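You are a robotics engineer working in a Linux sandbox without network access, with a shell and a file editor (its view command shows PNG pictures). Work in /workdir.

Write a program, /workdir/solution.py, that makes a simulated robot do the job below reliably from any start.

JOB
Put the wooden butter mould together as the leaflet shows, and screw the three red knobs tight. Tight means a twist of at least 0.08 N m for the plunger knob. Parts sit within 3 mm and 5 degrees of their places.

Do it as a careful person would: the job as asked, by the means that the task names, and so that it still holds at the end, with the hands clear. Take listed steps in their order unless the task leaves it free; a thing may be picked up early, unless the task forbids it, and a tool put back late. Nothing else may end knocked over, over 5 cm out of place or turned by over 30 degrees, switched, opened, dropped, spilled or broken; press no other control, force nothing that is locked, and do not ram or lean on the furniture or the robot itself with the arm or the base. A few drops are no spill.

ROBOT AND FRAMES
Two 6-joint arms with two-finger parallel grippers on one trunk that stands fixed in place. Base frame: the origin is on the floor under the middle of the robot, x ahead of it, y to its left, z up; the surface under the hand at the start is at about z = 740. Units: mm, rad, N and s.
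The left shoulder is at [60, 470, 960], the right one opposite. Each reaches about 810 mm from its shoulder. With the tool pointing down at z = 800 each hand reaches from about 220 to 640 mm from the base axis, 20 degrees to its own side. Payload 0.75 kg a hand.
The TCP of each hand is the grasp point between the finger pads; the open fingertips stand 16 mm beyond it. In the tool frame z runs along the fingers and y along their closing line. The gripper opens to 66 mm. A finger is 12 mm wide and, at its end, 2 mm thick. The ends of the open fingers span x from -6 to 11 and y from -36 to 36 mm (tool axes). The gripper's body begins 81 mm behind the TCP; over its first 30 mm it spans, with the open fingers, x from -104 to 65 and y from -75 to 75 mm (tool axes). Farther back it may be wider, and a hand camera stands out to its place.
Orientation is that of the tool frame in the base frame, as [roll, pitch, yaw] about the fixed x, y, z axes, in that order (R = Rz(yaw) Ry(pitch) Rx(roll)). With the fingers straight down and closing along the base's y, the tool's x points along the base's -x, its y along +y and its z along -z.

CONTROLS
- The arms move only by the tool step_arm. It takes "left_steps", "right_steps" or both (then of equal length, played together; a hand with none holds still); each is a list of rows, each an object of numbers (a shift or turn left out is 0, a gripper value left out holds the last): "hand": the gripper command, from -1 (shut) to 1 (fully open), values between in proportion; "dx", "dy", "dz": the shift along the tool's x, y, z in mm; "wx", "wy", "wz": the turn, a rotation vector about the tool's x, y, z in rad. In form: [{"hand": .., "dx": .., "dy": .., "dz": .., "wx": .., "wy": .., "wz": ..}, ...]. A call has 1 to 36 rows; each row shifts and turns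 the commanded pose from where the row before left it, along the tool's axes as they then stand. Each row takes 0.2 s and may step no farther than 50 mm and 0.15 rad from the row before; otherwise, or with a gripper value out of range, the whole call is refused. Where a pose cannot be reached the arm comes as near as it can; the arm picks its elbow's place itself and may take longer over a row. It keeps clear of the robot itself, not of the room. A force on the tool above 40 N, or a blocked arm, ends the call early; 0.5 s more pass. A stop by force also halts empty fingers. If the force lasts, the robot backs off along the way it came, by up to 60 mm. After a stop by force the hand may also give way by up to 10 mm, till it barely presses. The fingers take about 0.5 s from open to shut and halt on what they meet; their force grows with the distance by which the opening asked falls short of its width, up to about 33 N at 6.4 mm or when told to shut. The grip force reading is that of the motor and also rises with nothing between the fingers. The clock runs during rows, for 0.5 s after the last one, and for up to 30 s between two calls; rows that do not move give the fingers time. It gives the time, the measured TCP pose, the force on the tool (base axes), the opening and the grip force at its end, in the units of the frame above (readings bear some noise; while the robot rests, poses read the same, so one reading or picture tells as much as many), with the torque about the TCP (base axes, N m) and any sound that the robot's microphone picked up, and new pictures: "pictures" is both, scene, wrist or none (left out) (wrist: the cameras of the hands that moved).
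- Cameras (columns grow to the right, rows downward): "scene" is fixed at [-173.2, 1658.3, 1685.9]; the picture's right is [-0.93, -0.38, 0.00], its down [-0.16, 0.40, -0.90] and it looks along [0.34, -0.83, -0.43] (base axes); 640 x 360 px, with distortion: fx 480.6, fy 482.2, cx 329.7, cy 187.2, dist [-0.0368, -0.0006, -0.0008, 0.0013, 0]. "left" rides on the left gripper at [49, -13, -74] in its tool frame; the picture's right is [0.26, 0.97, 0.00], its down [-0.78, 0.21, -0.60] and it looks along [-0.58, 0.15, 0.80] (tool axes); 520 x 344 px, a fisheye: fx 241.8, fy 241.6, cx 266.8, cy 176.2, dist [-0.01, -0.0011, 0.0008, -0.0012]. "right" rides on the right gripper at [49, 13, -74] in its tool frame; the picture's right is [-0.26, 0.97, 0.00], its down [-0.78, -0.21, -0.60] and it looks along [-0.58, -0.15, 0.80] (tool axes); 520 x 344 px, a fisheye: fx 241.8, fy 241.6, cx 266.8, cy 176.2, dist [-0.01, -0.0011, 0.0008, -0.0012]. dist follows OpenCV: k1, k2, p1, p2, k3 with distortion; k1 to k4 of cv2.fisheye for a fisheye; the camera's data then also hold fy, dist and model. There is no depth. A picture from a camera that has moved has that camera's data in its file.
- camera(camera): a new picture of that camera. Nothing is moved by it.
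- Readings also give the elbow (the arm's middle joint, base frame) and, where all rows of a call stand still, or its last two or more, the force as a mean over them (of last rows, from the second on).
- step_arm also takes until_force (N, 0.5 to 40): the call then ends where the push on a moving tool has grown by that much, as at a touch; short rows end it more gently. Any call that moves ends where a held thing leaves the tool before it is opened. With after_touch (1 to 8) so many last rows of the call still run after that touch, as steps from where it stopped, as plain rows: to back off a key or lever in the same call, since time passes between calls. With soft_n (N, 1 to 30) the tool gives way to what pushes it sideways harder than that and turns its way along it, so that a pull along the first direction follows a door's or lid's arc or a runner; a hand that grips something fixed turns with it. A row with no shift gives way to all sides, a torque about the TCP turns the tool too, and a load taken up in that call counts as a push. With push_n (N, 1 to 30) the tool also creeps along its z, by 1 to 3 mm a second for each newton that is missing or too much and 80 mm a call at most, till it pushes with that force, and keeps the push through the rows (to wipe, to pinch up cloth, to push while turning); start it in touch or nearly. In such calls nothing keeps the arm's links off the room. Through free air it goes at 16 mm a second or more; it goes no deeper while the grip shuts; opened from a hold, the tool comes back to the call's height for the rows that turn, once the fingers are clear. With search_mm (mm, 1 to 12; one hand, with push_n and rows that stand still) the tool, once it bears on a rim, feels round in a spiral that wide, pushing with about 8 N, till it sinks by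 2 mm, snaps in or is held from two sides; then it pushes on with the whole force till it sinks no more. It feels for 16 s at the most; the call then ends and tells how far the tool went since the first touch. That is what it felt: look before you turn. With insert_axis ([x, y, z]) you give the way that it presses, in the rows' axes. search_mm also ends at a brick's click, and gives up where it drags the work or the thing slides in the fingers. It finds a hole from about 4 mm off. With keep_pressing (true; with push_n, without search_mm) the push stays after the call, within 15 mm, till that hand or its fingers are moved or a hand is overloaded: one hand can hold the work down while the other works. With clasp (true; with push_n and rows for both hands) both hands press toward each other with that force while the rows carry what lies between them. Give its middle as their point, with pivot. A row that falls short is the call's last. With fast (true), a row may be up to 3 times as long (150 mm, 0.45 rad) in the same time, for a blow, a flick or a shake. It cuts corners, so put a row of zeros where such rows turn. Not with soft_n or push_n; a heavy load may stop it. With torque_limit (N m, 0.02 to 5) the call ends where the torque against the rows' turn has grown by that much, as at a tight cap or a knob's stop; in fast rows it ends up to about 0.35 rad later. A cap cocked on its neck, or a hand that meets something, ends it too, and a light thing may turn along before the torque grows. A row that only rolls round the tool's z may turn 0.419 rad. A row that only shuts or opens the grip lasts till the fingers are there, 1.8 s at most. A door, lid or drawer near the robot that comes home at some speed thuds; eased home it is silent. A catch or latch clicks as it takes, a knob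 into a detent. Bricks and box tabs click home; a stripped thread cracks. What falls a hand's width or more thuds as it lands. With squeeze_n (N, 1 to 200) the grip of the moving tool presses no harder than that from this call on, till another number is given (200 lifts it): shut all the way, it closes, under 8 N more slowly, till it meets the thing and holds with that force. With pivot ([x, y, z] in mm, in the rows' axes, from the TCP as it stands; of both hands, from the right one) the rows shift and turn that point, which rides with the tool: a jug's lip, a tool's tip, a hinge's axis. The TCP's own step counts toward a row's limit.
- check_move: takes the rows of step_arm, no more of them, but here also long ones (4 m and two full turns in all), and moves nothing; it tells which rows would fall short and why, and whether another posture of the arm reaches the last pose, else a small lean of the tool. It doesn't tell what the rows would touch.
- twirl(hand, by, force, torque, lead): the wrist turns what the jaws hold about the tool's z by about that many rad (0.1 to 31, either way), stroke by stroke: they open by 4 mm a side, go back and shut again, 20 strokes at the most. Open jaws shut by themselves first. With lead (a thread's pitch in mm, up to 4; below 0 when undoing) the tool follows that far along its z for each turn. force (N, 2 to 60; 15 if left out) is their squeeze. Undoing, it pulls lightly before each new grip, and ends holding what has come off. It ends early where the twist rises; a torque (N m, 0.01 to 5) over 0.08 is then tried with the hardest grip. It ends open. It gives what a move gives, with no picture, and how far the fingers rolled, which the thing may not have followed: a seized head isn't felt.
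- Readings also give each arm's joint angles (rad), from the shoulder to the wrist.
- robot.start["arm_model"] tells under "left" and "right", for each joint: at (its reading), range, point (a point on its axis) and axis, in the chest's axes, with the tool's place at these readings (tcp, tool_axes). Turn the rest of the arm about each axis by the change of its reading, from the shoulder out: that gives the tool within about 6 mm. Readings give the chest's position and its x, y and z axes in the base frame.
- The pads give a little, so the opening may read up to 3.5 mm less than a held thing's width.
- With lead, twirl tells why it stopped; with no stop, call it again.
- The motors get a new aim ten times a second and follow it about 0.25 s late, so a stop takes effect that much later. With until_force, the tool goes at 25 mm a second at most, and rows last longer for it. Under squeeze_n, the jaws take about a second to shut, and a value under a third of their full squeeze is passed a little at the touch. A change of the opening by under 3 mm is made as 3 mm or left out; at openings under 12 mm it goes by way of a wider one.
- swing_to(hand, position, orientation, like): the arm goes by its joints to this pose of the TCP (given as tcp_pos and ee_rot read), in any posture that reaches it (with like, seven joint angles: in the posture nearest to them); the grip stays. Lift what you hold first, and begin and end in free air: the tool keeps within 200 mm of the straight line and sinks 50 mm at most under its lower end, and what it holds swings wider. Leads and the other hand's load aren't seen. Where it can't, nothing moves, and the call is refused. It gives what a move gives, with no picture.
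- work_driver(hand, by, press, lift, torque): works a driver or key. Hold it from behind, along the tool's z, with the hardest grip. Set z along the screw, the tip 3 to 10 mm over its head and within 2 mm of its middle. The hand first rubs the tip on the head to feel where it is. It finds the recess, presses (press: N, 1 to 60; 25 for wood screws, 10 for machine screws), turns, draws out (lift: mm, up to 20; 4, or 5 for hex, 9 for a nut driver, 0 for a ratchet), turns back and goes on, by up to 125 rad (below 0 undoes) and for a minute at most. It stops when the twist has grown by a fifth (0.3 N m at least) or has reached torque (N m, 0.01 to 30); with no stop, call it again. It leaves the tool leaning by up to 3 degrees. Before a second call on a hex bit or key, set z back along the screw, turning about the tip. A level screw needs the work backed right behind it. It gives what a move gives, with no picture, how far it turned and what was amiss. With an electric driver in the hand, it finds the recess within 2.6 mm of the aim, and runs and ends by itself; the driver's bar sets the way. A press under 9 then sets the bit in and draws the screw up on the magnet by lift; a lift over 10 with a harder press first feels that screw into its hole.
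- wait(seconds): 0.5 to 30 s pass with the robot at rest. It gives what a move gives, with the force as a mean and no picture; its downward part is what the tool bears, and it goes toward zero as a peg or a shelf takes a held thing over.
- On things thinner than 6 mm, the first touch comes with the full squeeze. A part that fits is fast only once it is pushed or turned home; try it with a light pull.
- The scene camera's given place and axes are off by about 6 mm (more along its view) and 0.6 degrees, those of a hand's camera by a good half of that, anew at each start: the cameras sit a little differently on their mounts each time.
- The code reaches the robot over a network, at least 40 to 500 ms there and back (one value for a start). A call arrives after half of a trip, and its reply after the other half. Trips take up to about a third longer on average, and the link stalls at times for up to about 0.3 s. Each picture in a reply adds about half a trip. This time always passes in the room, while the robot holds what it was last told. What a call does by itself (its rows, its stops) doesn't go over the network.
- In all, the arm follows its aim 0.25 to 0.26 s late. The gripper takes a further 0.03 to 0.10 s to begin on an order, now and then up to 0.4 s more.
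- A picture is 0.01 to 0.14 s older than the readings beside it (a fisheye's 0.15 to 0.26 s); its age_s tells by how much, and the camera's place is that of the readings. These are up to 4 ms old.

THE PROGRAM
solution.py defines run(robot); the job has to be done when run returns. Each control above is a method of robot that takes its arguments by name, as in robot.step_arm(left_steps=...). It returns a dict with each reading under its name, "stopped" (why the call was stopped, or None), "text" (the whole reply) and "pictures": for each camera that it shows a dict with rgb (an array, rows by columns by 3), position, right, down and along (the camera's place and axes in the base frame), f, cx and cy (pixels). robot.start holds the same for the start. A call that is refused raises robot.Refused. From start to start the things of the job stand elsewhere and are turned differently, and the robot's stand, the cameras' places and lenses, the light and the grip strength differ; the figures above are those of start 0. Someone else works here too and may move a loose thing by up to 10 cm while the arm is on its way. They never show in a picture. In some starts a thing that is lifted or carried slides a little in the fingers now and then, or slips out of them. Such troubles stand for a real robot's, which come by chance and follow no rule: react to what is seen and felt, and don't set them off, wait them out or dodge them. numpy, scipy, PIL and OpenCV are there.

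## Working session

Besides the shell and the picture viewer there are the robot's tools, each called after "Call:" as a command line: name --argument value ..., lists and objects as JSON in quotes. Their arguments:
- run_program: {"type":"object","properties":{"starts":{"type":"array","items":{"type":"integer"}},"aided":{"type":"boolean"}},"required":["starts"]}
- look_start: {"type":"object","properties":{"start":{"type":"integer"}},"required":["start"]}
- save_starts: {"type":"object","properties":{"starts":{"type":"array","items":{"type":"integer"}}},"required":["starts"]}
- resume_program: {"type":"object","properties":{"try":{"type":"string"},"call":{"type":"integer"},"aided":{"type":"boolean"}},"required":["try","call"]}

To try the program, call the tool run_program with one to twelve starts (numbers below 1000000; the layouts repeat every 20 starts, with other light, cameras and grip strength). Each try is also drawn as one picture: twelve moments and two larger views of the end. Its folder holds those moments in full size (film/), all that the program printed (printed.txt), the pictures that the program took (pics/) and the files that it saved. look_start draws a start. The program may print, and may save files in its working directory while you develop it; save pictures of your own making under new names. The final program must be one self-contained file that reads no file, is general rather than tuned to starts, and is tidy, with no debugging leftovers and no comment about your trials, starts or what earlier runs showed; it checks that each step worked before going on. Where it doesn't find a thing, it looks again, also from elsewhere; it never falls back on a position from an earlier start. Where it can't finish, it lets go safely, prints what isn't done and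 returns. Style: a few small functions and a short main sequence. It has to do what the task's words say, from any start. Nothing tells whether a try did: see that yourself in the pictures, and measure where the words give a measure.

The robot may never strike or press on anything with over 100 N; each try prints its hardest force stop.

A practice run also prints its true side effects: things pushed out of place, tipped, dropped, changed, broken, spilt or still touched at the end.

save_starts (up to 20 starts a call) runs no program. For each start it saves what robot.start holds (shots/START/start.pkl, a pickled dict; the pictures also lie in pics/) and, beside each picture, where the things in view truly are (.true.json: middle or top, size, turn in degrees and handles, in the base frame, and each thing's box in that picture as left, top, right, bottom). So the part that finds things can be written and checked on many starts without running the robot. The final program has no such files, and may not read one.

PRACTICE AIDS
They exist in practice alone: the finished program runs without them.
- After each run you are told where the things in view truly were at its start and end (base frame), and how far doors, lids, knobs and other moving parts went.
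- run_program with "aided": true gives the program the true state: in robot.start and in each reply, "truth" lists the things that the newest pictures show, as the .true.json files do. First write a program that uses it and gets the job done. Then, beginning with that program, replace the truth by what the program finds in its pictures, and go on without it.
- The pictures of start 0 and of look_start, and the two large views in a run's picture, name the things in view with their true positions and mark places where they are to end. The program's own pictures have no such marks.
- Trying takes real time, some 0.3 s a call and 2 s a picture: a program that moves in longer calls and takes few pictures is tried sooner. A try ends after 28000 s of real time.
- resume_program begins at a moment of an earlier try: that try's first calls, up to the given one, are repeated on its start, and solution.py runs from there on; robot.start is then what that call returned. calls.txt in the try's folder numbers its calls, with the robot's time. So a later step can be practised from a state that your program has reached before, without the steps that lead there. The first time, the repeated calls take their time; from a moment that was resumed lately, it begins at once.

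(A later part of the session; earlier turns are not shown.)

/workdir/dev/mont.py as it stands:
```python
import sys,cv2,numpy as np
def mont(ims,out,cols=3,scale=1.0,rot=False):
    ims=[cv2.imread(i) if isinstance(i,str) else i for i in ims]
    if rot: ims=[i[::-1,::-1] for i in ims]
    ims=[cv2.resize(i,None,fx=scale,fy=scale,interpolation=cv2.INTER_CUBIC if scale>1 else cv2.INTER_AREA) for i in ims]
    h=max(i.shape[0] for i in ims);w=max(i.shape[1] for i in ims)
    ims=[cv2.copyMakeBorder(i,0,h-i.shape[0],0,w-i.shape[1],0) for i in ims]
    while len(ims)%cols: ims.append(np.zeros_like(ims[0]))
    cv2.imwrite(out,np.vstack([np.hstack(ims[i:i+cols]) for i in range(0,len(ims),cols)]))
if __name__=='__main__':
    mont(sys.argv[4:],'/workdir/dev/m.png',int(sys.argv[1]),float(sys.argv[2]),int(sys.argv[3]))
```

```bash
cd /workdir; cat src/p6_plan.py; ls runs/030_start903 | grep -v ov_ | head -30; ls runs/030_start911 | grep -v ov_ | head -30
```

```text
# ---------------------------------------------------------------------------------------------
# Planning

# A grip is the tool's pose from the thing.
Hold = namedtuple("Hold", "arm grip pinch cost")
Move = namedtuple("Move", "arm thing grip pinch goal")
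HOVER, MOST_LEAN = 42.0, 1.06
SMALL = ("knob", "plunger")


def clearance(points, things):
    """The least distance from the points to the things."""
    points, least = points.reshape(-1, 3), 100.0
    for thing in things:
        local = apply(inv(thing.pose), points)
        local = local[(abs(local) < thing.extent + least).all(1), None]
        least = np.maximum(thing.boxes[:, 0] - local, local - thing.boxes[:, 1]).max(2).min(initial=least)
    return least


def room(half, places, other):
    """The gap on the table between a thing with these half sizes, at each of the places, and another thing."""
    corners = apply(other.pose, grid(*np.transpose([other.extent * (-1, -1, 0), other.extent])))
    hull = corners[cv2.convexHull(np.float32(corners[:, :2]), returnPoints=False).ravel()]
    outline = np.vstack([np.linspace(a, b, int(norm(b - a) / 20) + 2) for a, b in zip(hull, np.roll(hull, 1, 0))])
    back, least = inv(places)[..., :2, :], np.inf
    for x, y, _ in outline:
        beyond = abs(back[..., 0] * x + back[..., 1] * y + back[..., 3]) - half[:2]
        least = np.minimum(least, np.maximum(beyond[..., 0], beyond[..., 1]))
    return least


def span(arm, places):
    """The level distance from the arm's shoulder."""
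    return norm(places[..., :2, 3] - arm.shoulder[:2, 3], axis=-1)


def grasps(thing, lifts):
    """All tool poses that would pinch the thing where it lies, with their pinches."""
    for pinch, sign in product(thing.shape.pinches, (1, -1)):
        across = sign * thing.pose[:3, :3] @ pinch.axis
        along = unit(np.cross(Z, across))
        if pinch.lifts == lifts and abs(across[2]) < 0.85:
            frame = pose(apply(thing.pose, pinch.point)[0], np.c_[along, across, np.cross(along, across)])
            tools = frame @ pose(rotation=turn(Y, np.arange(-12, 13) * np.pi / 36)) @ inv(pose(pinch.spot))
            tips = np.vstack([finger_points(pinch.opening, side, [15]) for side in (1, -1)])
            tools = at(z=np.maximum(0, TABLE + 2.5 - apply(tools, tips)[..., 2].min(1))) @ tools
            for tool in tools[(tilt(tools) < MOST_LEAN) & off_table(tools, pinch)]:
                yield tool, pinch


def off_table(tools, pinch):
    """Whether the fingertips stay above the table, and the hand's body well above it."""
    points = hand_corners(pinch.opening)
    return (tools[..., 2, :3] @ points.T + 0.06 * points[:, 2]).min(-1) + tools[..., 2, 3] > TABLE


def grasp_cost(scene, arm, thing, tool, pinch):
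    """How awkward it is for a hand to get to a pinch; infinite if it cannot. After each impasse less room will do."""
    way = np.array([tool, tool @ at(z=-HOVER), at(z=25) @ tool])
    leeway = arm.leeway(way)
    if min(leeway - (0.25, 0, 0)) < 0 or not arm.can_lift(tool):
        return np.inf
    points = apply(way[:2], hand_points(pinch.opening))
    space = clearance(points, scene.obstacles(thing))
    if space < 3 - 1.3 * scene.impasses or clearance(points, [thing]) < 1:
        return np.inf
    return pinch.cost + 3 / (space + 1.5) + max(0, 1 - min(leeway)) + tilt(tool) + 0.04 * abs(arm.joints_for(tool)[5])


def holds_on(scene, thing, lifts=True):
    """The ways in which a thing is held or can be taken."""
    if thing.hand:
        return [Hold(thing.hand, inv(thing.local), thing.pinch, 0)]
    return [Hold(arm, inv(thing.pose) @ tool, pinch, cost) for tool, pinch in grasps(thing, lifts) for arm in scene.arms
            if (cost := grasp_cost(scene, arm, thing, tool, pinch)) < np.inf]


def plan(scene, thing, holds, goals, costs, lean=MOST_LEAN, above=20):
    """The cheapest move that puts a thing at one of the goals with one of the holds, or None."""
    table = np.full((len(holds), len(goals)), np.inf)
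    for row, (arm, grip, pinch, effort) in zip(table, holds):
        level = tilt(goals @ grip) < lean
        if len(tools := goals[level] @ grip):
            effort = effort + tilt(tools) + 0.06 * abs(arm.joints_for(tools)[:, 5])
            row[level] = np.where((arm.leeway(tools) > 1) & off_table(tools, pinch), costs[level] + effort, np.inf)
    for index in np.argsort(table, axis=None)[:min(300, np.isfinite(table).sum())]:
        (arm, grip, pinch, _), goal = holds[index // len(goals)], goals[index % len(goals)]
        if (arm.leeway(at(z=above) @ goal @ grip) > 0.5 and arm.can_lift(goal @ grip)
                and clearance(apply(goal @ grip, hand_points(pinch.opening)), scene.obstacles(thing)) > 2.5):
            return Move(arm, thing, grip, pinch, goal)
    return None


def free_spots(scene, thing, arms, avoid=()):
    """Free places for an upright thing, and their costs, which are low within easy reach of one of the arms."""
    x, y, yaw = grid(range(260, 640, 30), range(-480, 560, 30), np.arange(12) * np.pi / 6).T
    places = at(x, y, TABLE, yaw)
    remote = np.min([abs(span(arm, places) - 440) - 100 for arm in arms], 0).clip(0)
    space = np.min([room(thing.extent, places, other) for other in scene.obstacles(thing) + list(avoid)], 0)
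    costs = norm(places[:, :2, 3] - thing.pose[:2, 3], axis=1) / 500 + (50 - space).clip(0) / 50 + remote / 30
    free = (space > 22) & (remote < 150)
    return places[free], costs[free]


def plan_aside(scene, thing, arms, avoid=()):
    """A move that leaves a thing on a free spot, upright or so that it rocks upright, or None."""
    holds, (places, costs) = holds_on(scene, thing), free_spots(scene, thing, arms, avoid)
    rocking = [places @ tipped(thing, X * thing.shape.rocks) @ alike for alike in symmetries(thing.shape)]
    moves = (plan(scene, thing, holds, goals, costs) for goals in (places, *rocking))
    return next(filter(None, moves), None)


def stands_up(scene, thing, place):
    """Whether a hand could stand a thing up if it lay at this place."""
    kept, thing.local = thing.local, place
    move = plan_aside(scene, thing, scene.arms)
    thing.local = kept
    return bool(move)


def lay_downs(scene, thing):
    """Moves that lay a thing down on a free spot, if need be by letting it topple, each with how it then lies."""
    holds, (places, costs) = holds_on(scene, thing), free_spots(scene, thing, scene.arms)
    for place, rest in product(places[np.argsort(costs + RANDOM.random(len(costs)))[:40]], thing.shape.rests):
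        poses = place @ np.array([tipped(thing, rest * (share, 1, 1)) for share in (1, 1.2, 1.45)])
        goals = (poses[:, None] @ symmetries(thing.shape)).reshape(-1, 4, 4)
        if clearance(thing.points(poses), scene.obstacles(thing)) > 12:
            if move := plan(scene, thing, holds, goals, np.arange(len(goals)) // thing.shape.symmetry):
                yield move, poses[0]


def plan_turn_over(scene, thing):
    """A move that lays a thing where a hand can stand it up next, or at least anew; None if there is none."""
    move = None
    for move, place in islice(lay_downs(scene, thing), 30):
        if stands_up(scene, thing, place):
            break
    return move


def slide_route(scene, thing, awkwardness):
    """The poses through which to slide a thing to a less awkward place, round whatever cannot be put aside."""
    shifts, yaws = np.arange(-24, 25) * 12, np.arange(-12, 13) * 0.08
    places = moved(thing.pose, grid(shifts, shifts, [0], [0], [0], yaws)).reshape(len(shifts), len(shifts), -1, 4, 4)
    toll = np.ones(places.shape[:3])
    for other in scene.obstacles(thing):
        if not other.support:
            squeeze = np.clip(1 - room(thing.extent, places, other) / 20, 0, 1)
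            toll += 1.5 * squeeze if other.name in SMALL else 2000 * squeeze ** 5
    cost = awkwardness(places) + 4 * toll + 12 * abs(yaws)
    steps = norm(grid(*[(-1, 0, 1)] * 3), axis=1).reshape(3, 3, 3) / 2
    for _ in range(60):
        cost = np.minimum(cost, grey_erosion(cost, structure=-steps, mode="nearest") + toll / 2)
    cost, route = np.pad(cost, 1, constant_values=np.inf), [np.array(toll.shape) // 2]
    while True:
        around = cost[tuple(slice(i, i + 3) for i in route[-1])] + steps
        if around.min() + toll[tuple(route[-1])] / 2 > around[1, 1, 1] + 1e-6:
            return places[tuple(np.transpose(route))]
        route.append(route[-1] + np.unravel_index(around.argmin(), around.shape) - 1)


calls.txt
film.png
printed.txt
snap_0110_id_plunger.pkl
snap_0172_id_base.pkl
snap_0213_adv.pkl
snap_0213_id_base.pkl
snap_0262_adv.pkl
snap_0262_id_side.pkl
snap_0310_adv.pkl
snap_0353_adv.pkl
snap_0353_id_side.pkl
snap_0401_adv.pkl
snap_0449_adv.pkl
snap_0449_id_divider.pkl
snap_0498_id_divider.pkl
snap_0520_adv.pkl
snap_0520_id_end.pkl
snap_0569_adv.pkl
snap_0569_id_divider.pkl
snap_0618_adv.pkl
snap_0618_id_divider.pkl
snap_0652_adv.pkl
snap_0700_adv.pkl
snap_0742_id_end.pkl
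snap_0849_id_end.pkl
snap_0868_id_end.pkl
snap_0974_id_end.pkl
solution.py
trace.txt
calls.txt
film.png
printed.txt
snap_0131_adv.pkl
snap_0131_id_base.pkl
snap_0182_adv.pkl
snap_0182_id_side.pkl
snap_0218_adv.pkl
snap_0265_adv.pkl
snap_0265_id_side.pkl
snap_0303_adv.pkl
snap_0356_adv.pkl
snap_0356_id_divider.pkl
snap_0403_adv.pkl
snap_0403_id_divider.pkl
snap_0467_adv.pkl
snap_0516_adv.pkl
snap_0516_id_divider.pkl
snap_0547_adv.pkl
snap_0595_adv.pkl
snap_0646_adv.pkl
snap_0646_id_end.pkl
snap_0688_adv.pkl
snap_0688_id_end.pkl
snap_0772_id_end.pkl
snap_0872_id_end.pkl
snap_0890_id_end.pkl
snap_0990_id_end.pkl
solution.py
trace.txt
```

```bash
cd /workdir; cat src/p4_vision.py; cat dev/i1.py; cat dev/ov.sh; cat dev/tr.sh
```

```text
# ---------------------------------------------------------------------------------------------
# Pictures

class View:
    """A picture from a hand's camera, with the posture in which it was taken."""

    def __init__(self, arm, picture, mask_fingers=True):
        self.arm, self.joints, self.lens = arm, arm.joints, picture
        self.image = cv2.GaussianBlur(np.asarray(picture["rgb"], np.float32), (0, 0), 0.6)
        self.logs = np.log(cv2.GaussianBlur(self.image, (0, 0), 1) + 6)
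        rows, columns = np.indices(self.image.shape[:2])
        blind = np.uint8(np.hypot(columns - picture["cx"], rows - picture["cy"]) > 255)
        blind[[0, -1]] = blind[:, [0, -1]] = 1
        for side, z in product((1, -1), range(15, -80, -5)) if mask_fingers else ():
            self.paint(blind, apply(arm.tool, finger_points(arm.opening, side, (z, z - 5))))
        self.free = cv2.dilate(blind, np.ones((9, 9))) == 0
        self.colours = {}

    @property
    def camera(self):
        return self.arm.camera_for(self.joints, self.arm.errors)

    def project(self, points):
        """The pixels of points given in the camera's frame."""
        radius = np.maximum(np.hypot(points[..., 0], points[..., 1]), 1e-9)
        angle = np.arctan2(radius, points[..., 2])
        scale = angle * np.polyval([*self.lens["dist"][::-1], 1], np.minimum(angle, 1.5) ** 2) / radius
        focus, centre = (self.lens["f"], self.lens["fy"]), (self.lens["cx"], self.lens["cy"])
        return points[..., :2] * scale[..., None] * focus + centre

    def pixels(self, points):
        return self.project(apply(inv(self.camera), points))

    def index(self, pixels):
        column, row = np.moveaxis(np.rint(pixels).astype(int), -1, 0)
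        return np.clip(row, 0, self.free.shape[0] - 1), np.clip(column, 0, self.free.shape[1] - 1)

    def paint(self, mask, points):
        cv2.fillConvexPoly(mask, cv2.convexHull(np.rint(self.pixels(points)).astype(np.int32)), 1)

    def table_samples(self):
        where = self.index(self.pixels(grid(range(240, 700, 12), range(-480, 600, 12), [TABLE])))
        return self.logs[where][self.free[where]]

    def sort_colours(self, table):
        """Mark each material by its hue beside the table's, in a way that shade hardly changes."""
        red, green, blue = np.moveaxis(self.logs - table, -1, 0)
        yellow = green - blue
        hue = red - green - 0.55 * yellow
        self.colours = {"pale": (hue < -0.033) & (abs(yellow - 0.11) < 0.21), "dark": (hue > 0.045) & (hue < 0.19),
                        "russet": (hue > 0.19) & (hue < 0.52), "red": hue > 0.52,
                        "white": (yellow < -0.17) & (hue < 0.1) & (green > -0.2), "any": self.free}
        return self

    @cached_property
    def slopes(self):
        """How much of an edge, from 0 to 1, lies across each of eight directions near each pixel."""
        across, down = cv2.Sobel(self.logs, -1, 1, 0), cv2.Sobel(self.logs, -1, 0, 1)
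        xx, xy, yy = [(a * b).sum(2) for a, b in ((across, across), (across, down), (down, down))]
        squares = [c * c * xx + 2 * c * s * xy + s * s * yy for c, s, _ in circle(1, 16)[:8].tolist()]
        return np.array([cv2.GaussianBlur(np.sqrt(np.clip(square, 0, 1)), (0, 0), 1.3) for square in squares])

    def lines(self, frame, edges):
        """The pixel, normal and length in the picture of edge samples whose frame is given from the camera."""
        pixels = self.project(apply(frame, edges[:, 0]))
        run = self.project(apply(frame, edges[:, 0] + edges[:, 1])) - pixels
        return pixels, unit(run)[:, ::-1] * (-1, 1), norm(run, axis=1)

    def crossings(self, pixels, normals, reach):
        """The offsets and strengths of the picture's edges along each normal."""
        offsets, along = np.arange(-reach - 1, reach + 1.1, 0.5), normals[:, None, ::-1] * (1, -1)
        spots = pixels[:, None] + offsets[:, None] * normals[:, None]
        profile = np.mean([cv2.remap(self.image, np.float32(spots + shift * along), None, cv2.INTER_CUBIC,
                                     borderMode=cv2.BORDER_REPLICATE) for shift in (-1.2, 0, 1.2)], 0)
        slope = norm(profile[:, 4:] - profile[:, :-4], axis=2)
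        before, here, after = slope[:, :-2], slope[:, 1:-1], slope[:, 2:]
        peak = (here > before) & (here >= after)
        contrast = (here / (norm(profile[:, 3:-3], axis=2) + 40)) ** 2
        return (offsets[3:-3] + peak * 0.25 * (before - after) / np.minimum(before - 2 * here + after, -1e-6),
                peak * contrast / (contrast + 0.07 ** 2))


def some(edges, count):
    """So many samples, spread evenly along the edges."""
    return edges[np.argsort(RANDOM.random(len(edges)) / norm(edges[:, 1], axis=1))[:count]]


def flesh(edges, depth=2.5):
    """Points just inside a body, behind its edges."""
    return edges[:, 0] - depth * unit(edges[:, 2] + edges[:, 3])


def hidden(eye, points, things, margin=-0.35):
    """Which points have one of the things between them and the eye."""
    result = np.zeros(len(points), bool)
    for thing in things:
        start = apply(inv(thing.pose), points)
        way = unit(apply(inv(thing.pose), eye) - start) + 1e-9
        low, high = [(corner - start[:, None]) / way[:, None]
                     for corner in (thing.boxes[:, 0] - margin, thing.boxes[:, 1] + margin)]
        result |= (np.maximum(low, high).min(2) > np.maximum(np.minimum(low, high).max(2), 1)).any(1)
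    return result


def visible_edges(view, thing, things):
    edges, eye = thing.shape.edges, view.camera[:3, 3]
    facing = np.einsum("nij,nj->ni", edges[:, 2:], apply(inv(thing.pose), eye) - edges[:, 0]) > 0
    sharp = (edges[:, 2] * edges[:, 3]).sum(1) < 0.75
    edges = edges[facing.any(1) & (sharp | ~facing.all(1))]
    edges = edges[view.free[view.index(view.pixels(apply(thing.pose, edges[:, 0])))]]
    return edges[~hidden(eye, apply(thing.pose, edges[:, 0]), things)]


def colour_samples(view, thing, things):
    """Whether the picture has the thing's colour, at points where the thing should be in plain sight."""
    inner = flesh(some(visible_edges(view, thing, things), 300))
    points, others = apply(thing.pose, inner), [other for other in things if other is not thing]
    samples = view.colours[thing.shape.colour][view.index(view.pixels(points))] != (inner[:, 2] > thing.shape.steel)
    return samples[~hidden(view.camera[:3, 3], points, others, 2)]


def evolve(score, poses, root, scales, move=moved):
    """The best pose that breeding finds; root turns unit noise into steps."""
    for scale in scales:
        best = poses[np.argsort(-score(poses))[:20]]
        steps = scale * RANDOM.normal(size=(15 * len(best), 6)) @ root.T
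        poses = np.concatenate([best, move(np.repeat(best, 15, 0), steps)])
    return poses[score(poses).argmax()]


def likeness(view, thing, edges):
    """A function that scores poses of a thing, given from the camera, by its edges and colour."""
    normals = view.lines(inv(view.camera) @ thing.pose, edges)[1]
    direction = np.rint(np.arctan2(normals[:, 1], normals[:, 0]) * 8 / np.pi).astype(int) % 8
    colour, steel = np.where(view.free, view.colours[thing.shape.colour], 0.7), flesh(edges)[:, 2] > thing.shape.steel

    def score(poses):
        on, inside = [view.index(view.project(apply(poses, points))) for points in (edges[:, 0], flesh(edges))]
        return (np.where(view.free[on], view.slopes[(direction, *on)], 0.25) + 0.5 * abs(colour[inside] - steel)).sum(1)

    return score


def rough_fit(view, outer, edges, covariance):
    """Where, within the covariance, the first of the things in edges stands if all move as one."""
    first, total, root = next(iter(edges)), sum(map(len, edges.values())), np.linalg.cholesky(covariance)
    count = min(total, 100 + 30 * len(edges))
    parts = [(likeness(view, thing, some(seen, count * len(seen) // total)), inv(first.pose) @ thing.pose)
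             for thing, seen in edges.items()]

    def score(poses):
        strain = ((gap(first.local, poses) @ inv(root).T) ** 2).sum(1)
        return sum(part(outer @ poses @ offset) for part, offset in parts) / count - 0.002 * strain

    return evolve(score, moved(first.local, 1.2 * RANDOM.normal(size=(800, 6)) @ root.T), root, (0.5, 0.3, 0.15, 0.08))


def lonely(pixels, normals):
    """Which edge samples have no parallel edge so near that the two would blur together."""
    pairs = cKDTree(pixels).query_pairs(4.0, output_type="ndarray")
    one, other = pairs.T
    apart = abs(((pixels[one] - pixels[other]) * normals[one]).sum(1))
    crowded = (abs((normals[one] * normals[other]).sum(1)) > 0.9) & (apart > 0.5) & (apart < 2.6)
    return ~np.isin(np.arange(len(pixels)), pairs[crowded])


def fine_fit(view, outer, prior, start, edges, covariance):
    """Pull the edges onto the picture's.

    Gives the step from the prior, its information, and how much edge there is; then the share of it that is matched,
    in all and among the edges that fix the worst-matched direction.
    """
    step, stiffness = gap(prior, start), inv(covariance)
    for blur in (2.5, 1.5, 1.0, 0.8):
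        pixels, normals, lengths = view.lines(outer @ moved(prior, step), edges)
        offsets, strengths = view.crossings(pixels, normals, round(2 * blur + 2))
        worth = np.minimum(lengths / 5, 1) * np.where(lonely(pixels, normals), 1, 0.1)
        nudged = view.project(apply(outer @ moved(prior, step + 1e-5 * np.eye(6)), edges[:, 0]))
        slope, first = ((nudged - pixels) * normals).sum(2).T / 1e-5, step
        for _ in range(5):
            misses = offsets - (slope @ (step - first))[:, None]
            pulls = strengths * np.exp(-0.5 * (misses / blur) ** 2)
            pull = pulls.sum(1) + 1e-9
            matched = worth * pull / (pull + 0.3)
            weighted = slope.T * matched / blur ** 2
            force = weighted @ ((pulls * misses).sum(1) / pull) - stiffness @ step
            step = step + np.linalg.solve(weighted @ slope + stiffness, force)
    information, possible = weighted @ slope, slope.T * worth @ slope / blur ** 2
    weakest = np.linalg.eigvals((information + 2 * stiffness) @ inv(possible + 2 * stiffness)).real.min()
    return step, information, worth.sum(), matched.sum() / worth.sum(), weakest


"identify offline on snapshots"
from dv import *
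ims=[]
for f in sys.argv[1:]:
    s,v,t,tr=snap(f);t0=time.time();r=identify(s,v,t)
    print(f[-32:],r,round(time.time()-t0),where(t,tr),flush=True);ims+=[draw(w,s.things,1,[t]) for w in v[-3:]]
mont(ims,'m.png',3,1,True)
#!/bin/bash
# ov.sh run starts... : short overview
r=$1; shift
for k in "$@"; do echo "== $k"; grep -E 'PRINT|Traceback|Error|tight False' runs/${r}_start$k/trace.txt | grep -v 'FORCED' | sed -E 's/ t[0-9]+\] PRINT/]/; s/Trying again: //; s/\(stopped in row [0-9]+ \(.* hand\)//; s/; the commanded.*//; s/Not done.*//' | cut -c1-110 | head -${N:-25} | tr '\n' ' '; echo; done
#!/bin/sh
# tr.sh run from to
awk -v a=$2 -v b=$3 '{n=substr($1,2)+0} n>=a&&n<=b' runs/$1/trace.txt | cut -c1-${W:-150}
```

```bash
cd /workdir; cat runs/030_start903/printed.txt | cut -c1-200 | head -30;  cat runs/030_start911/printed.txt | cut -c1-200 | head -30; grep -n "^ *[0-9]" runs/030_start911/trace.txt | wc -l; tail -60 runs/030_start911/trace.txt | cut -c1-200
```

```text
0
[984 t1524]   look right ['end']
[990 t1533]   look right ['end']
[990 t1533] identify end
[990 t1533]      m end False [0.44 0.26 7.18] [-0. -0.  0.  0. -0.  0.]
[990 t1533]      m end True [ 0.51  0.37 16.54] [ -1.89  22.26   0.16   0.07   0.07 -46.37]
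[990 t1533]      m end False [0.33 0.01 4.41] [ 0. -0.  0.  0. -0.  0.]
[990 t1533]      m end False [0.35 0.37 4.17] [ 0.  0. -0. -0.  0.  0.]
[990 t1533]      m end False [0.37 0.05 3.47] [-0. -0.  0. -0. -0. -0.]
[990 t1533]      m end True [0.51 0.36 4.02] [ -6.39 -13.73  -0.01  -0.01   0.08  19.43]
[990 t1533]      m end False [0.2  0.02 0.16] [ 0. -0.  0. -0.  0.  0.]
[990 t1533]      m end False [0.44 0.32 4.42] [ 0.  0.  0.  0.  0. -0.]
[990 t1533]      m end False [0.36 0.31 1.31] [ 0.  0.  0.  0. -0. -0.]
[990 t1533]      m end False [ 0.43  0.1  21.48] [-0. -0. -0.  0. -0. -0.]
[990 t1533]      m end True [0.74 0.6  0.23] [ 0.35  0.33 -1.56 -0.95 -0.18 -0.27]
[990 t1533]      m end True [0.68 0.6  2.96] [-0.44  0.3   1.55  0.11  0.3  -0.02]
[990 t1533]      m end True [0.68 0.6  1.58] [ 0.06 -0.75 -0.43 -0.05 -0.18 -0.13]
[990 t1533]      m end True [0.6  0.6  0.58] [-0.07  0.09  0.01  0.11 -0.01  0.05]
[990 t1533]      m end True [0.65 0.6  0.5 ] [ 0.09 -0.   -0.15  0.04 -0.05  0.  ]
[990 t1533]      m end True [0.69 0.6  1.07] [ 0.14  0.08  0.19  0.07 -0.07 -0.03]
[990 t1533]      m end True [0.68 0.6  0.15] [ 0.09  0.06 -0.03  0.04 -0.08 -0.01]
[990 t1533]      m end True [0.73 0.6  2.52] [0.06 0.09 0.2  0.03 0.02 0.03]
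[990 t1533]      m end True [0.69 0.6  0.33] [ 0.05  0.03 -0.   -0.01 -0.01 -0.02]
[990 t1533]      m end False [ 0.4   0.02 14.17] [ 0.  0.  0. -0.  0.  0.]
[990 t1533]      m end False [0.27 0.02 9.09] [ 0.  0.  0.  0.  0. -0.]
[990 t1533]      m end False [0.47 0.05 5.22] [-0.  0. -0. -0.  0. -0.]
[990 t1533]      m end False [ 0.28  0.01 14.77] [ 0. -0. -0. -0. -0. -0.]
[990 t1533]      m end False [ 0.26  0.01 10.16] [0. 0. 0. 0. 0. 0.]
[990 t1533]      m end True [0.51 0.37 0.5 ] [ 0.88  1.16  0.73  2.12 -0.89 -0.18]
[990 t1533]      m end False [0.36 0.01 0.73] [-0. -0.  0. -0.  0. -0.]
[990 t1533]      m end False [0.3  0.04 0.59] [ 0.  0. -0.  0. -0. -0.]
[990 t1533]      m end False [0.38 0.02 1.49] [ 0. -0. -0.  0.  0.  0.]
[990 t1533]      m end False [0.35 0.02 3.87] [ 0. -0.  0. -0.  0. -0.]
[990 t1533]      m end False [0.4  0.52 6.07] [-0. -0.  0. -0. -0. -0.]
[990 t1533]      m end False [0.39 0.48 1.91] [-0.  0. -0.  0. -0.  0.]
[990 t1533]      m end False [0.45 0.17 3.75] [ 0.  0.  0. -0. -0.  0.]
[990 t1533]      m end True [0.56 0.68 1.02] [ 0.17  2.02 -0.61  1.7   2.85  0.54]
[990 t1533]      m end False [0.38 0.54 9.16] [ 0. -0.  0. -0. -0. -0.]
[990 t1533]      m end False [0.39 0.48 1.51] [-0. -0.  0. -0. -0. -0.]
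[990 t1533]      m end False [0.43 0.16 1.64] [-0.  0. -0. -0. -0. -0.]
[990 t1533]      m end True [0.58 0.61 0.46] [-0.39  0.7  -1.07  1.49  1.76  0.38]
[990 t1533]      m end False [0.35 0.67 2.34] [-0. -0. -0. -0.  0.  0.]
[990 t1533]      m end False [0.45 0.54 1.9 ] [ 0.  0.  0.  0.  0. -0.]
[990 t1533]      m end False [0.4  0.16 6.65] [-0.  0.  0.  0. -0.  0.]
[990 t1533]      m end False [0.44 0.59 3.2 ] [ 0.  0. -0.  0. -0. -0.]
[990 t1533]      m end False [0.36 0.67 2.45] [ 0. -0.  0.  0. -0.  0.]
[990 t1533]      m end False [0.42 0.14 5.45] [-0.  0.  0.  0.  0. -0.]
[990 t1533]      m end False [0.48 0.49 1.83] [ 0.  0.  0.  0. -0. -0.]
[990 t1533]      m end False [ 0.46  0.09 12.75] [ 0.  0.  0.  0. -0. -0.]
[990 t1533]      m end False [0.43 0.79 4.49] [-0. -0.  0.  0.  0.  0.]
[990 t1533]      m end False [0.38 0.62 5.69] [ 0.  0. -0.  0. -0.  0.]
[990 t1533]      m end False [0.45 0.13 5.7 ] [ 0. -0.  0. -0.  0.  0.]
[990 t1533]      m end False [0.42 0.48 2.87] [ 0. -0.  0. -0. -0. -0.]
[990 t1533]      m end False [0.45 0.5  5.01] [ 0.  0. -0.  0. -0.  0.]
[990 t1533]      m end False [0.39 0.57 7.75] [-0.  0.  0.  0. -0. -0.]
[990 t1533]      m end False [0.45 0.18 4.44] [ 0.  0.  0.  0.  0. -0.]
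[990 t1533]      m end True [0.58 0.65 0.5 ] [-0.15 -0.58 -0.02  2.2   1.23  1.18]
[990 t1533]   identified False
[990 t1533] PRINT Stopped, as the end cannot be found. Not done: fit the next end, fit the next end, fit the next plunger, fit the next plunger, fit the next plunger, fit the next yoke, fit the next k
[994 t1572] END
[994 t1572] cpu 317.119838513
```

```bash
cd /workdir; awk '{n=substr($1,2)+0} n>=640&&n<=800' runs/030_start911/trace.txt | grep -v ' m ' | cut -c1-170 | head -60; ls runs/030_start911/ | grep -E 'ov_0(6[4-9]|7[0-9])' | tr '\n' ' '
```

```text
[646 t966]   look right ['end']
[646 t966] identify end
[646 t966]   identified True
[646 t966]   located end [ 412.91 -151.95  745.75   88.44   20.7    20.73]
[646 t966] advance end
[646 t966] take ('end', 'right', array([ 609.99, -271.14,  748.  ]), 'tilt', 5, 'goal', array([425.09, -20.87, 763.  ]))
[652 t988]   look right []
[653 t990]        l [-3.03 -4.55 24.06 -0.34  1.04  0.32] Fz -1.3 lead [  0.  -8. -12.   1.  -1.   4.]
[654 t991]        l [ 1.03 -2.05 22.72 -0.02  0.05 -0.16] Fz 0.7 lead [  1. -12.  -3.   1.  -4.  -3.]
[655 t992]        l [ 0.42 -1.13 15.01  0.03 -0.17 -0.19] Fz 1.7 lead [  1. -11.  -7.   1.   3.  -4.]
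[656 t993]        l [ 0.36 -1.17 13.23  0.05 -0.22 -0.23] Fz 1.4 lead [  1. -10.  -4.   1.  -0.  -4.]
[657 t994]        l [-0.08 -1.36 10.27  0.04 -0.23 -0.16] Fz 0.9 lead [ 2. -9. -6.  1.  2. -2.]
[658 t995]        l [ 0.4  -1.22  9.7   0.09 -0.4  -0.18] Fz 2.5 lead [ 3. -6. -8.  1.  3. -1.]
[659 t995]        l [ 0.44  0.    8.83  0.14 -0.56 -0.1 ] Fz 2.4 lead [ 2. -5. -6.  2.  3. -1.]
[660 t996]        l [-0.93 -0.5   4.38  0.04 -0.29 -0.14] Fz 1.8 lead [  1.  -7. -10.   2.   5.  -2.]
[661 t997]        l [-1.31 -0.62  3.5   0.   -0.19 -0.03] Fz 2.0 lead [  1.  -4. -11.   2.  -1.  -0.]
[662 t998]        l [-1.65 -0.75 -0.29 -0.07  0.03 -0.04] Fz 0.7 lead [  1.  -8. -10.   2.  -9.  -1.]
[662 t998]   eased -0.2 in 10 Fz 0.7 [-1.65 -0.75 -0.29 -0.07  0.03 -0.04]
[663 t999]   took 11.0 [-0.79  0.   -0.23 -0.   -0.07  0.  ]
[666 t1004] PRINT Trying again: FORCED DROP 70.
[666 t1004] release end
[669 t1008] locate end
[675 t1019]   look right ['end']
[681 t1028]   look right ['end']
[688 t1039]   look right ['end']
[688 t1039] identify end
[688 t1039]   identified True
[688 t1039]   located end [ 609.27 -268.72  749.62  -14.29   14.36  -89.9 ]
[688 t1039] advance end
[688 t1039] take ('end', 'right', array([ 609.27, -268.72,  749.62]), 'tilt', 5, 'goal', array([425.14, -20.78, 763.  ]))
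[694 t1056]   look right []
[695 t1057]        l [-3.88  0.75 27.66 -0.37  0.36 -0.04] Fz 2.1 lead [ -1. -11.  -5.   2.  -2.   2.]
[696 t1058]        l [-3.74  1.21 21.13 -0.32  0.56 -0.03] Fz 0.7 lead [-3. -8. -7. -0. -8.  0.]
[697 t1059]        l [ 0.72  0.49 15.51 -0.14 -0.28 -0.04] Fz 2.1 lead [-3. -8. -5.  2.  0. -1.]
[698 t1060]        l [ 0.12 -0.38 11.85 -0.06 -0.06  0.02] Fz 1.2 lead [-1. -8. -4. -1.  4.  3.]
[699 t1061]        l [-1.36 -0.93  6.38 -0.19  0.32  0.03] Fz 2.4 lead [  0. -10. -12.  -1.   9.   4.]
[700 t1062]        l [-1.67 -1.25  6.36 -0.28  0.41  0.03] Fz 0.9 lead [  1.  -6. -12.  -0.  -1.   5.]
[701 t1062]        l [-0.29 -0.54  5.58 -0.13  0.16  0.03] Fz 0.6 lead [  2. -11.  -5.  -1.  -5.   7.]
[702 t1063]        l [ 0.41 -0.29  4.45 -0.07 -0.01  0.04] Fz 2.1 lead [ 3. -9. -5. -1. -4.  8.]
[703 t1064]        l [ 1.24  0.02  3.33  0.02 -0.27  0.06] Fz 3.0 lead [ 4. -9. -2. -2. -0.  9.]
[704 t1065]        l [-0.12  0.83 -0.88 -0.18 -0.17  0.09] Fz 7.6 lead [ 2. -9. -8.  1.  7.  7.]
[704 t1065]   eased -0.9 in 10 Fz 7.6 [-0.12  0.83 -0.88 -0.18 -0.17  0.09]
[705 t1066]   took 20.9 [ 0.2   0.   -0.86 -0.   -0.17  0.  ]
[711 t1075]   look right ['end']
[712 t1077]        l [-1.02 -1.03 55.08 -0.43 -0.94  0.04] Fz 0.2 lead [-4. -8. -1.  6. -4. -4.]
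[713 t1078]        l [-0.56  0.96 50.38 -0.26 -0.92  0.24] Fz 2.7 lead [-4. -5.  0.  2. -6.  0.]
[714 t1078]        l [-0.24  0.46 43.67 -0.15 -0.87  0.28] Fz 3.2 lead [-4. -4.  1.  0. -5.  1.]
[715 t1079]        l [ 0.25  0.01 36.63 -0.16 -0.92  0.36] Fz 1.5 lead [-4. -4.  0.  1. -4.  2.]
[716 t1080]        l [-0.3  -0.67 30.78 -0.29 -0.83  0.45] Fz 3.4 lead [-4. -5. -1.  1. -4.  5.]
[717 t1081]        l [-0.58 -1.09 29.05 -0.43 -0.73  0.45] Fz 1.6 lead [-3. -8. -1.  0. -7.  6.]
[718 t1082]        l [-0.54 -0.88 27.99 -0.43 -0.72  0.49] Fz 0.6 lead [-3. -9. -1. -1. -9.  7.]
[719 t1082]        l [ 0.81  0.82 28.47  0.09 -0.99 -0.03] Fz 3.2 lead [-2. -8. -1. -1. -6.  5.]
[720 t1083]        l [ 0.81  0.82 28.47  0.09 -0.99 -0.03] Fz 2.1 lead [-2. -8. -1. -1. -2.  5.]
[721 t1084]        l [ 0.57  0.5  28.38  0.16 -0.92 -0.49] Fz 1.9 lead [-1. -8. -0. -1. -0. -2.]
[722 t1085]        l [ 0.19 -0.26 27.7  -0.09 -0.88 -0.12] Fz 2.9 lead [-1. -8. -2.  1.  1. -5.]
[723 t1086]        l [-0.25 -0.52 26.24 -0.08 -0.84 -0.03] Fz 2.6 lead [-1. -4. -6. -0.  2. -3.]
[724 t1086]        l [-0.    0.19 25.26  0.02 -0.88  0.04] Fz 3.7 lead [-1. -3. -6. -1.  1. -1.]
[725 t1087]        l [-0.15  0.26 22.51 -0.03 -0.79 -0.01] Fz 3.5 lead [-1. -5. -3. -2. -0. -1.]
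[726 t1088]        l [ 0.01  0.31 21.25  0.05 -0.88  0.05] Fz 2.7 lead [-1. -3. -4. -1.  1. -1.]
[727 t1089]        l [ 0.25  0.18 19.72 -0.   -0.95  0.16] Fz 6.1 lead [-1. -2. -1. -1. -3.  2.]
ov_0646.jpg ov_0652.jpg ov_0675.jpg ov_0681.jpg ov_0688.jpg ov_0694.jpg ov_0711.jpg ov_0734.jpg ov_0753.jpg ov_0760.jpg ov_0766.jpg ov_0772.jpg 
```

```bash
cd /workdir; cat dev/dv.py | head -80; cat src/p2_shapes.py
```

```text
import os;os.environ['OMP_NUM_THREADS']=os.environ['OPENBLAS_NUM_THREADS']='1'
import prog,pickle,sys,time,glob
from prog import *
from mont import mont
np.set_printoptions(precision=2,suppress=True,linewidth=170)
NAME={'mould base':'base','mould side':'side','mould divider':'divider','mould end':'end','butter plunger':'plunger','mould yoke':'yoke','plunger knob':'knob','long draining rack':'long rack','short draining rack':'short rack'}
def draw(view,things,s=2,use=None):
    im=cv2.resize(np.asarray(view.lens['rgb'])[...,::-1],None,fx=s,fy=s,interpolation=cv2.INTER_CUBIC)
    for t in use or things:
        for x,y in (view.pixels(apply(t.pose,visible_edges(view,t,things)[:,0]))+.5)*s-.5: cv2.circle(im,(int(x*8),int(y*8)),5,(255,255,0),-1,cv2.LINE_AA,3)
    return im
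def err(t,truth):
    c=[u for u in truth if NAME.get(u['name'])==t.name]
    if not c:return np.full(3,np.nan)
    u=min(c,key=lambda u:norm(u['centre'][:2]-t.pose[:2,3]));p=360/t.shape.symmetry
    return np.r_[t.pose[:2,3]-u['centre'][:2],0 if t.name=='knob' else (np.degrees(np.arctan2(t.pose[1,0],t.pose[0,0]))-u['yaw']+p/2)%p-p/2]

def snap(f):
    class U(pickle.Unpickler):
        def persistent_load(s,n): return getattr(prog,n,None)
    a=U(open(f,'rb')).load();s=a[0];s.__dict__.setdefault("impasses",0)
    for t in s.things+s.fixtures:
        n=Thing(t.name,t.local);t.__dict__={**n.__dict__,**t.__dict__,'shape':n.shape,'boxes':n.boxes,'extent':n.extent}
    for v in a[1] if isinstance(a[1],list) else []:
        d=dict(v.__dict__);v.__init__(v.arm,v.lens);v.__dict__.update(d);v.sort_colours(s.table_colour[v.arm])
    return a
def where(t,truth):
    c=apply(t.pose,t.extent*(0,0,.5))[0];u=min([u for u in truth if NAME.get(u['name'])==t.name],key=lambda u:norm(u['centre']-c))
    return f"err {c-u['centre']} tilt {np.degrees(np.arccos(t.pose[2,2])):.0f}/{u['tilt']} yaw {np.degrees(np.arctan2(t.pose[1,0],t.pose[0,0])):.0f}/{u['yaw']} at {u['centre']}"
# ---------------------------------------------------------------------------------------------
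# The things, upright, with the origin in the middle of the underside. An edge is sampled as
# rows of (point, run to the next point, normal of one face, normal of the other face).
# A thing also lies still when turned by one of its rests, and rocks back upright from the angle "rocks".
# Above the height "steel" it does not have its colour.
# A pinch closes along an axis through a point of the thing, and has that point at a spot of the tool.

Shape = namedtuple("Shape", "colour edges boxes pinches symmetry rests rocks steel", defaults=((), 2, (), 0, np.inf))
PADS, TIPS = (3, 0, 8), (3.5, 0, 12)
Pinch = namedtuple("Pinch", "point axis width opening cost lifts spot", defaults=(0, True, PADS))
LYING = X * np.pi / 2


def edge(start, end, normal, other, spacing=2.5):
    run = np.subtract(end, start)
    count = max(1, round(norm(run) / spacing))
    return np.array([[start + run * (i + 0.5) / count, run / count, normal, other] for i in range(count)])


def prism(outline, low, high, floor=-Z):
    """The edges of an anticlockwise outline drawn up along z; a clockwise one is a hole."""
    corners = np.c_[outline, np.zeros(len(outline))]
    following = np.roll(corners, -1, 0)
    normals = np.cross(unit(following - corners), Z)
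    return np.vstack([line for i, (a, b) in enumerate(zip(corners, following)) for line in (
        edge(a + high * Z, b + high * Z, normals[i], Z),
        edge(a + low * Z, b + low * Z, normals[i], floor),
        edge(a + low * Z, a + high * Z, normals[i], normals[i - 1]))])


def lathe(profile, count=40):
    """The edges of a body turned from a (radius, height) profile."""
    points = np.insert(np.array(profile, float), 1, 0, 1)
    normals = np.cross(Y, unit(np.diff(points, axis=0)))
    pitch, lines = 2 * np.pi / count, []
    for point, following, below, above in zip(points[1:], points[2:], normals, normals[1:]):
        lines.append([[point, Y * point[0] * pitch, below, above]])
        if above[0] > 0.1:
            lines.append(edge(point, following, turn(Z, pitch / 2) @ above, turn(Z, -pitch / 2) @ above))
    return np.vstack([np.vstack(lines) @ turn(Z, pitch * i) for i in range(count)])


def circle(radius, count=24):
    return turn(Z, np.arange(count) * 2 * np.pi / count) @ X * radius


def oblong(half_x, half_y, x=0, y=0):
    return np.array([(-1, -1), (1, -1), (1, 1), (-1, 1)]) * (half_x, half_y) + (x, y)


def box(half_x, half_y, low, high, x=0, y=0):
    return [(x - half_x, y - half_y, low), (x + half_x, y + half_y, high)]


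def pillar(radius, low, high):
    return [box(radius * np.cos(a), radius * np.sin(a), low, high) for a in (0.35, 0.785, 1.22)]


def slots(places, z, depth):
    """The outline of chamfered slots cut into a plate from the level z."""
    way = np.sign(depth)
    cut = [(-8.35, 0), (-6.55, 1.8), (-6.55, abs(depth)), (6.55, abs(depth)), (6.55, 1.8), (8.35, 0)]
    return [(x + way * across, z + way * into) for x in places for across, into in cut]


def all_round(height, width, opening, **options):
    """Pinches across an upright cylinder."""
    return [Pinch(height * Z, axis, width, opening, **options) for axis in circle(1)[:12]]


def plate(colour, outline, boxes, tabs, rests):
    """A plate is taken by its faces, best high in the middle, or edgewise by a tab (x, z, axis, width, cost)."""
    half, top = np.max(outline, 0)
    pinches = [Pinch((x * min(62, half - 8), 0, z * top), Y, 12, 23, 0.7 - z + 0.4 * abs(x))
               for x, z in product((0, -1, 1), (0.7, 0.25))]
    pinches += [Pinch((x, 0, z), axis, width, width + 7, cost + extra, spot=spot)
                for x, z, axis, width, cost in tabs for extra, spot in ((0, PADS), (0.8, TIPS))]
    return Shape(colour, prism(outline, -6, 6) @ turn(X, -np.pi / 2), boxes, pinches, 2, rests)


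def side_shape():
    outline = [(-115, 0), (115, 0), (115, 56), *slots((93, 31, -31, -93), 56, -28.6), (-115, 56)]
    teeth = [box(24.2, 6, 0, 56, x) for x in (-62, 0, 62)] + [box(7.6, 6, 0, 56, x) for x in (-107.4, 107.4)]
    tabs = [(x, *tab, 0.5 + abs(x) / 100) for x in (0, -62, 62) for tab in ((49, X, 48.4), (28, Z, 56))]
    return plate("pale", outline, [box(115, 6, 0, 28), *teeth], tabs, [LYING])


def crosspiece_shape(colour, height, tenon=()):
    outline = [(-53, 0), *slots((-31, 31), 0, 22.5), (53, 0), (53, height), *tenon, (-53, height)]
    legs = [box(24.2, 6, 0, 30), box(7.6, 6, 0, 30, -45.4), box(7.6, 6, 0, 30, 45.4)]
    boxes = [box(53, 6, 22.5, height), box(10.8, 6, 30, max(z for _, z in outline)), *legs]
    tabs = [(0, 74, X, 21.6, 0.25) if tenon else (0, height / 2, Z, height, 0.5),
            (0, 9, X, 48.4, 0.6), (-45.4, 9, X, 15.2, 1), (45.4, 9, X, 15.2, 1)]
    return plate(colour, outline, boxes, tabs, [LYING, Y * np.pi / 2])


def yoke_shape():
    holes = [circle(8.6)[:, :2] + (x, 0) for x in (-62, 0, 62)] + [oblong(6.75, 11.75, x) for x in (-93, 93)]
    edges = np.vstack([prism(oblong(115, 22), 0, 11.8)] + [prism(hole[::-1], 0, 11.8) for hole in holes])
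    boxes = [box(86.2, 22, 0, 11.8)] + [part for s in (1, -1) for part in (
        box(7.6, 22, 0, 11.8, 107.4 * s), box(115, 5.1, 0, 11.8, 0, 16.9 * s))]
    webs = [Pinch((x, y, 12), X, 15.2, 22, lifts=False) for x in (-107.4, 107.4) for y in (-6, -3, 0, 3, 6)]
    faces = [Pinch((x, y, 6), Z, 12, 23, 0.5) for x in (-31, 31) for y in (-10, 10)]
    return Shape("russet", edges, boxes, [Pinch(6 * Z, Y, 44, 60), *faces, *webs], 2, [LYING], 0.8)


def plunger_shape():
    stem = lathe([(0, 15), (8, 15), (8, 76), (6, 79), (4, 79), (4, 88.2), (3.2, 89), (0, 89)])
    pinches = [*all_round(58, 16, 34), *all_round(70, 16, 34, cost=0.6, spot=TIPS),
               Pinch(6 * Z, X, 48, 58, 0.7), Pinch(6 * Z, Y, 48, 58, 0.7)]
    return Shape("pale", np.vstack([prism(oblong(24, 24), 0, 15), stem]),
                 [box(24, 24, 0, 15), *pillar(8, 0, 76), box(2.3, 2.3, 0, 89)], pinches, 4, [X * 1.84, LYING], 0.5, 79)


def knob_shape():
    edges = lathe([(4, 8), (4, 0), (12.2, 0), (16, 7.8), (16, 19.3), (11.3, 26), (0, 26)])
    pinches = all_round(11.5, 29.5, 43, spot=(0, 0, 8)) + all_round(16, 29.5, 43, cost=1, spot=TIPS)
    boxes = [*pillar(15.7, 7.7, 19.2), box(7.8, 7.8, 0, 26)]
    return Shape("red", edges, boxes, pinches, 12, [LYING, X * np.pi, X * 2.18, X * 0.95], 0.45)


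def base_shape():
    grooves = [prism(oblong(116.5, 7, 0, y)[::-1], 16, 23, Z) for y in (-31, 31)]
    rim = [part for s in (1, -1) for part in (box(140, 13.5, 0, 23, 0, 51.5 * s), box(11.7, 65, 0, 23, 128.3 * s))]
    ridge = [Pinch((x, 0, 24.5), Y, 48, 58, 0.003 * abs(x), False) for x in (0, -35, 35, -70, 70)]
    return Shape("dark", np.vstack([prism(oblong(140, 65), 0, 23), *grooves]),
                 [box(140, 65, 0, 16), box(140, 24, 0, 23), *rim], ridge)


def rack_shape(half_x, half_y, rows):
    grooves = [prism(oblong(half_x - 11.5, 8.2, 0, y)[::-1], 8, 20, Z) for y in rows]
    return Shape("any", np.vstack([prism(oblong(half_x, half_y), 0, 20), *grooves]), [box(half_x, half_y, 0, 20)])


RACKS = {"long rack": {-21: "side", 21: "side"},
         "short rack": {-66: "divider", -22: "divider", 22: "end", 66: "end"}}
TENON = [(10.8, 63), (10.8, 79), (8.8, 81), (-8.8, 81), (-10.8, 79), (-10.8, 63)]
SHAPES = {
    "base": base_shape(),
    "side": side_shape(),
    "divider": crosspiece_shape("pale", 49),
    "end": crosspiece_shape("russet", 63, TENON),
    "plunger": plunger_shape(),
    "yoke": yoke_shape(),
    "knob": knob_shape(),
    "long rack": rack_shape(130, 40, RACKS["long rack"]),
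    "short rack": rack_shape(67, 85, RACKS["short rack"]),
    "leaflet": Shape(None, None, [box(100 - 8 * i, 212, 0, 24 * (i + 1)) for i in range(12)]),
    "trunk": Shape(None, None, [box(170, 700, 0, 100)]),
}

# Sections through a finger in the tool frame: z, x and y of both inner corners, outer y; y counts from the pad.
FINGER = np.array([(15, -1.5, 0, 9, 0, 2), (-20, -13.7, 3.5, 16, 3.5, 17.5), (-40, -21, 5.5, 20, 5.5, 22),
                   (-52, -25, 6.5, 30.5, 8.2, 23), (-60, -22, 6.5, 31, 8.3, 23), (-80, -12, 6.5, 19, 8.5, 23)])
# Points of the hand's body: the fingers' rail, the bracket on one side and the camera on the other.
PALM = np.vstack([grid(np.linspace(-35, 35, 6), np.linspace(-75, 75, 13), [-81]), grid((-35, 35), (-75, 75), [-111]),
                  grid(np.linspace(-105, -49, 5), np.linspace(-24, 24, 5), [-95]), grid([-114], (-24, 24), [-117]),
                  grid([35, 50, 65], np.linspace(-35, 35, 6), [-68])])


def finger_points(opening, side, levels):
    """The corners of one finger's sections at these levels of the tool's z."""
    sections = np.array([np.interp(levels, FINGER[::-1, 0], column[::-1]) for column in FINGER.T]).T
    return (sections[:, [[1, 2, 0], [3, 4, 0], [1, 5, 0], [3, 5, 0]]].reshape(-1, 3) + opening / 2 * Y) * (1, side, 1)


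@cache
def hand_points(opening):
    levels = np.r_[15:-10:-2.5, -10:-80:-8]
    return np.vstack([finger_points(opening, 1, levels), finger_points(opening, -1, levels), PALM])


@cache
def hand_corners(opening):
    return hand_points(opening)[ConvexHull(hand_points(opening)).vertices]


def symmetries(shape):
    """The turns about its upright axis that leave a shape as it is."""
    return at(yaw=np.linspace(0, 2 * np.pi, shape.symmetry, endpoint=False))


def fingers_shape(opening):
    """The lines of the fingers that stand out in their own camera's picture."""
    lines = np.vstack([edge((-24.5, 6.4, -50), (-1.1, -0.1, 14.9), -Y, -Z, 1.5),
                       edge((-1.1, -0.1, 14.9), (8.8, -0.1, 14.9), -Y, Z, 0.7),
                       edge((8.8, 2.0, 14.9), (15.8, 17.1, -20), X, Y, 1.0)])
    lines[:, 0, 1] += opening / 2
    return Shape("black", np.vstack([lines, lines * (1, -1, 1)]), [])
```

```bash
cd /workdir; awk '{n=substr($1,2)+0} n>=727&&n<=800' runs/030_start911/trace.txt | grep -v '  l \[' | cut -c1-170 | head -32; cd dev; python3 mont.py 3 1 1 ../runs/030_start911/ov_0{711,734,753,760,766,772}.jpg
```

```text
[728 t1090]   BLOCKED 18.9 in 17 Fz 8.2 [ 0.8   0.43 18.85  0.1  -1.12  0.24]
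[734 t1096]   look right ['end']
[734 t1096]      m end True [0.68 0.99 1.19] [-0.64  0.4  -0.34 -0.39 -0.48 -0.03]
[734 t1096]      m end True [0.68 0.99 0.51] [-0.65  0.51 -2.32 -0.52 -0.48 -0.06]
[734 t1096]      m end True [0.68 0.99 6.23] [ -0.67   0.5  -10.27  -0.5   -0.48  -0.06]
[734 t1096]      m end True [ 0.68  0.99 21.54] [ -0.7    0.5  -19.21  -0.48  -0.46  -0.08]
[734 t1096]      m base True [0.57 0.79 1.11] [ 0.1  -0.63  0.   -0.   -0.   -0.02]
[734 t1096]      m side True [0.71 0.99 2.11] [-0.83 -0.19  0.   -0.   -0.    0.14]
[734 t1096]      m side True [0.74 0.97 0.73] [-0.84  0.01  0.    0.   -0.    0.13]
[734 t1096]      m divider True [0.73 0.98 0.46] [-0.62 -0.17  0.   -0.    0.   -0.07]
[734 t1096]      m divider True [0.75 0.88 0.46] [-0.54  0.26  0.   -0.    0.   -0.17]
[749 t1109]   eased 0.9 in 15 Fz 8.6 [-0.5   1.52  0.89  0.17  0.19  0.29]
[749 t1109] release end
[753 t1115]   look right ['end', 'end']
[753 t1115]      m base True [0.62 0.87 2.09] [ 0.04 -0.23  0.   -0.   -0.    0.19]
[753 t1115]      m side True [0.72 0.91 2.01] [-0.83  0.45 -0.    0.   -0.    0.08]
[753 t1115]      m side True [0.74 0.99 2.07] [-1.1   0.46  0.    0.    0.    0.11]
[753 t1115]      m divider True [0.73 0.99 0.96] [-0.82  0.22  0.   -0.   -0.   -0.34]
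[753 t1115]      m divider True [0.72 0.97 1.13] [-0.72  0.44  0.    0.   -0.   -0.31]
[753 t1115]      m end True [0.66 0.99 2.02] [ 0.21 -0.41 -1.18  0.18 -0.23 -0.42]
[753 t1115] locate end
[760 t1131]   look right ['end']
[766 t1140]   look right ['end']
[772 t1148]   look right ['end']
[772 t1148] identify end
[772 t1148]      m end False [ 0.29  0.01 16.83] [ 0. -0. -0. -0.  0.  0.]
[772 t1148]      m end False [0.41 0.35 0.85] [ 0.  0. -0. -0. -0. -0.]
[772 t1148]      m end False [0.34 0.35 1.1 ] [ 0. -0.  0.  0. -0.  0.]
[772 t1148]      m end False [ 0.21  0.01 14.85] [-0. -0.  0.  0.  0. -0.]
[772 t1148]      m end False [0.32 0.12 6.51] [ 0.  0.  0. -0.  0. -0.]
[772 t1148]      m end False [0.4  0.23 0.04] [-0.  0.  0.  0.  0. -0.]
[772 t1148]      m end False [0.23 0.01 9.23] [-0.  0. -0. -0. -0.  0.]
```

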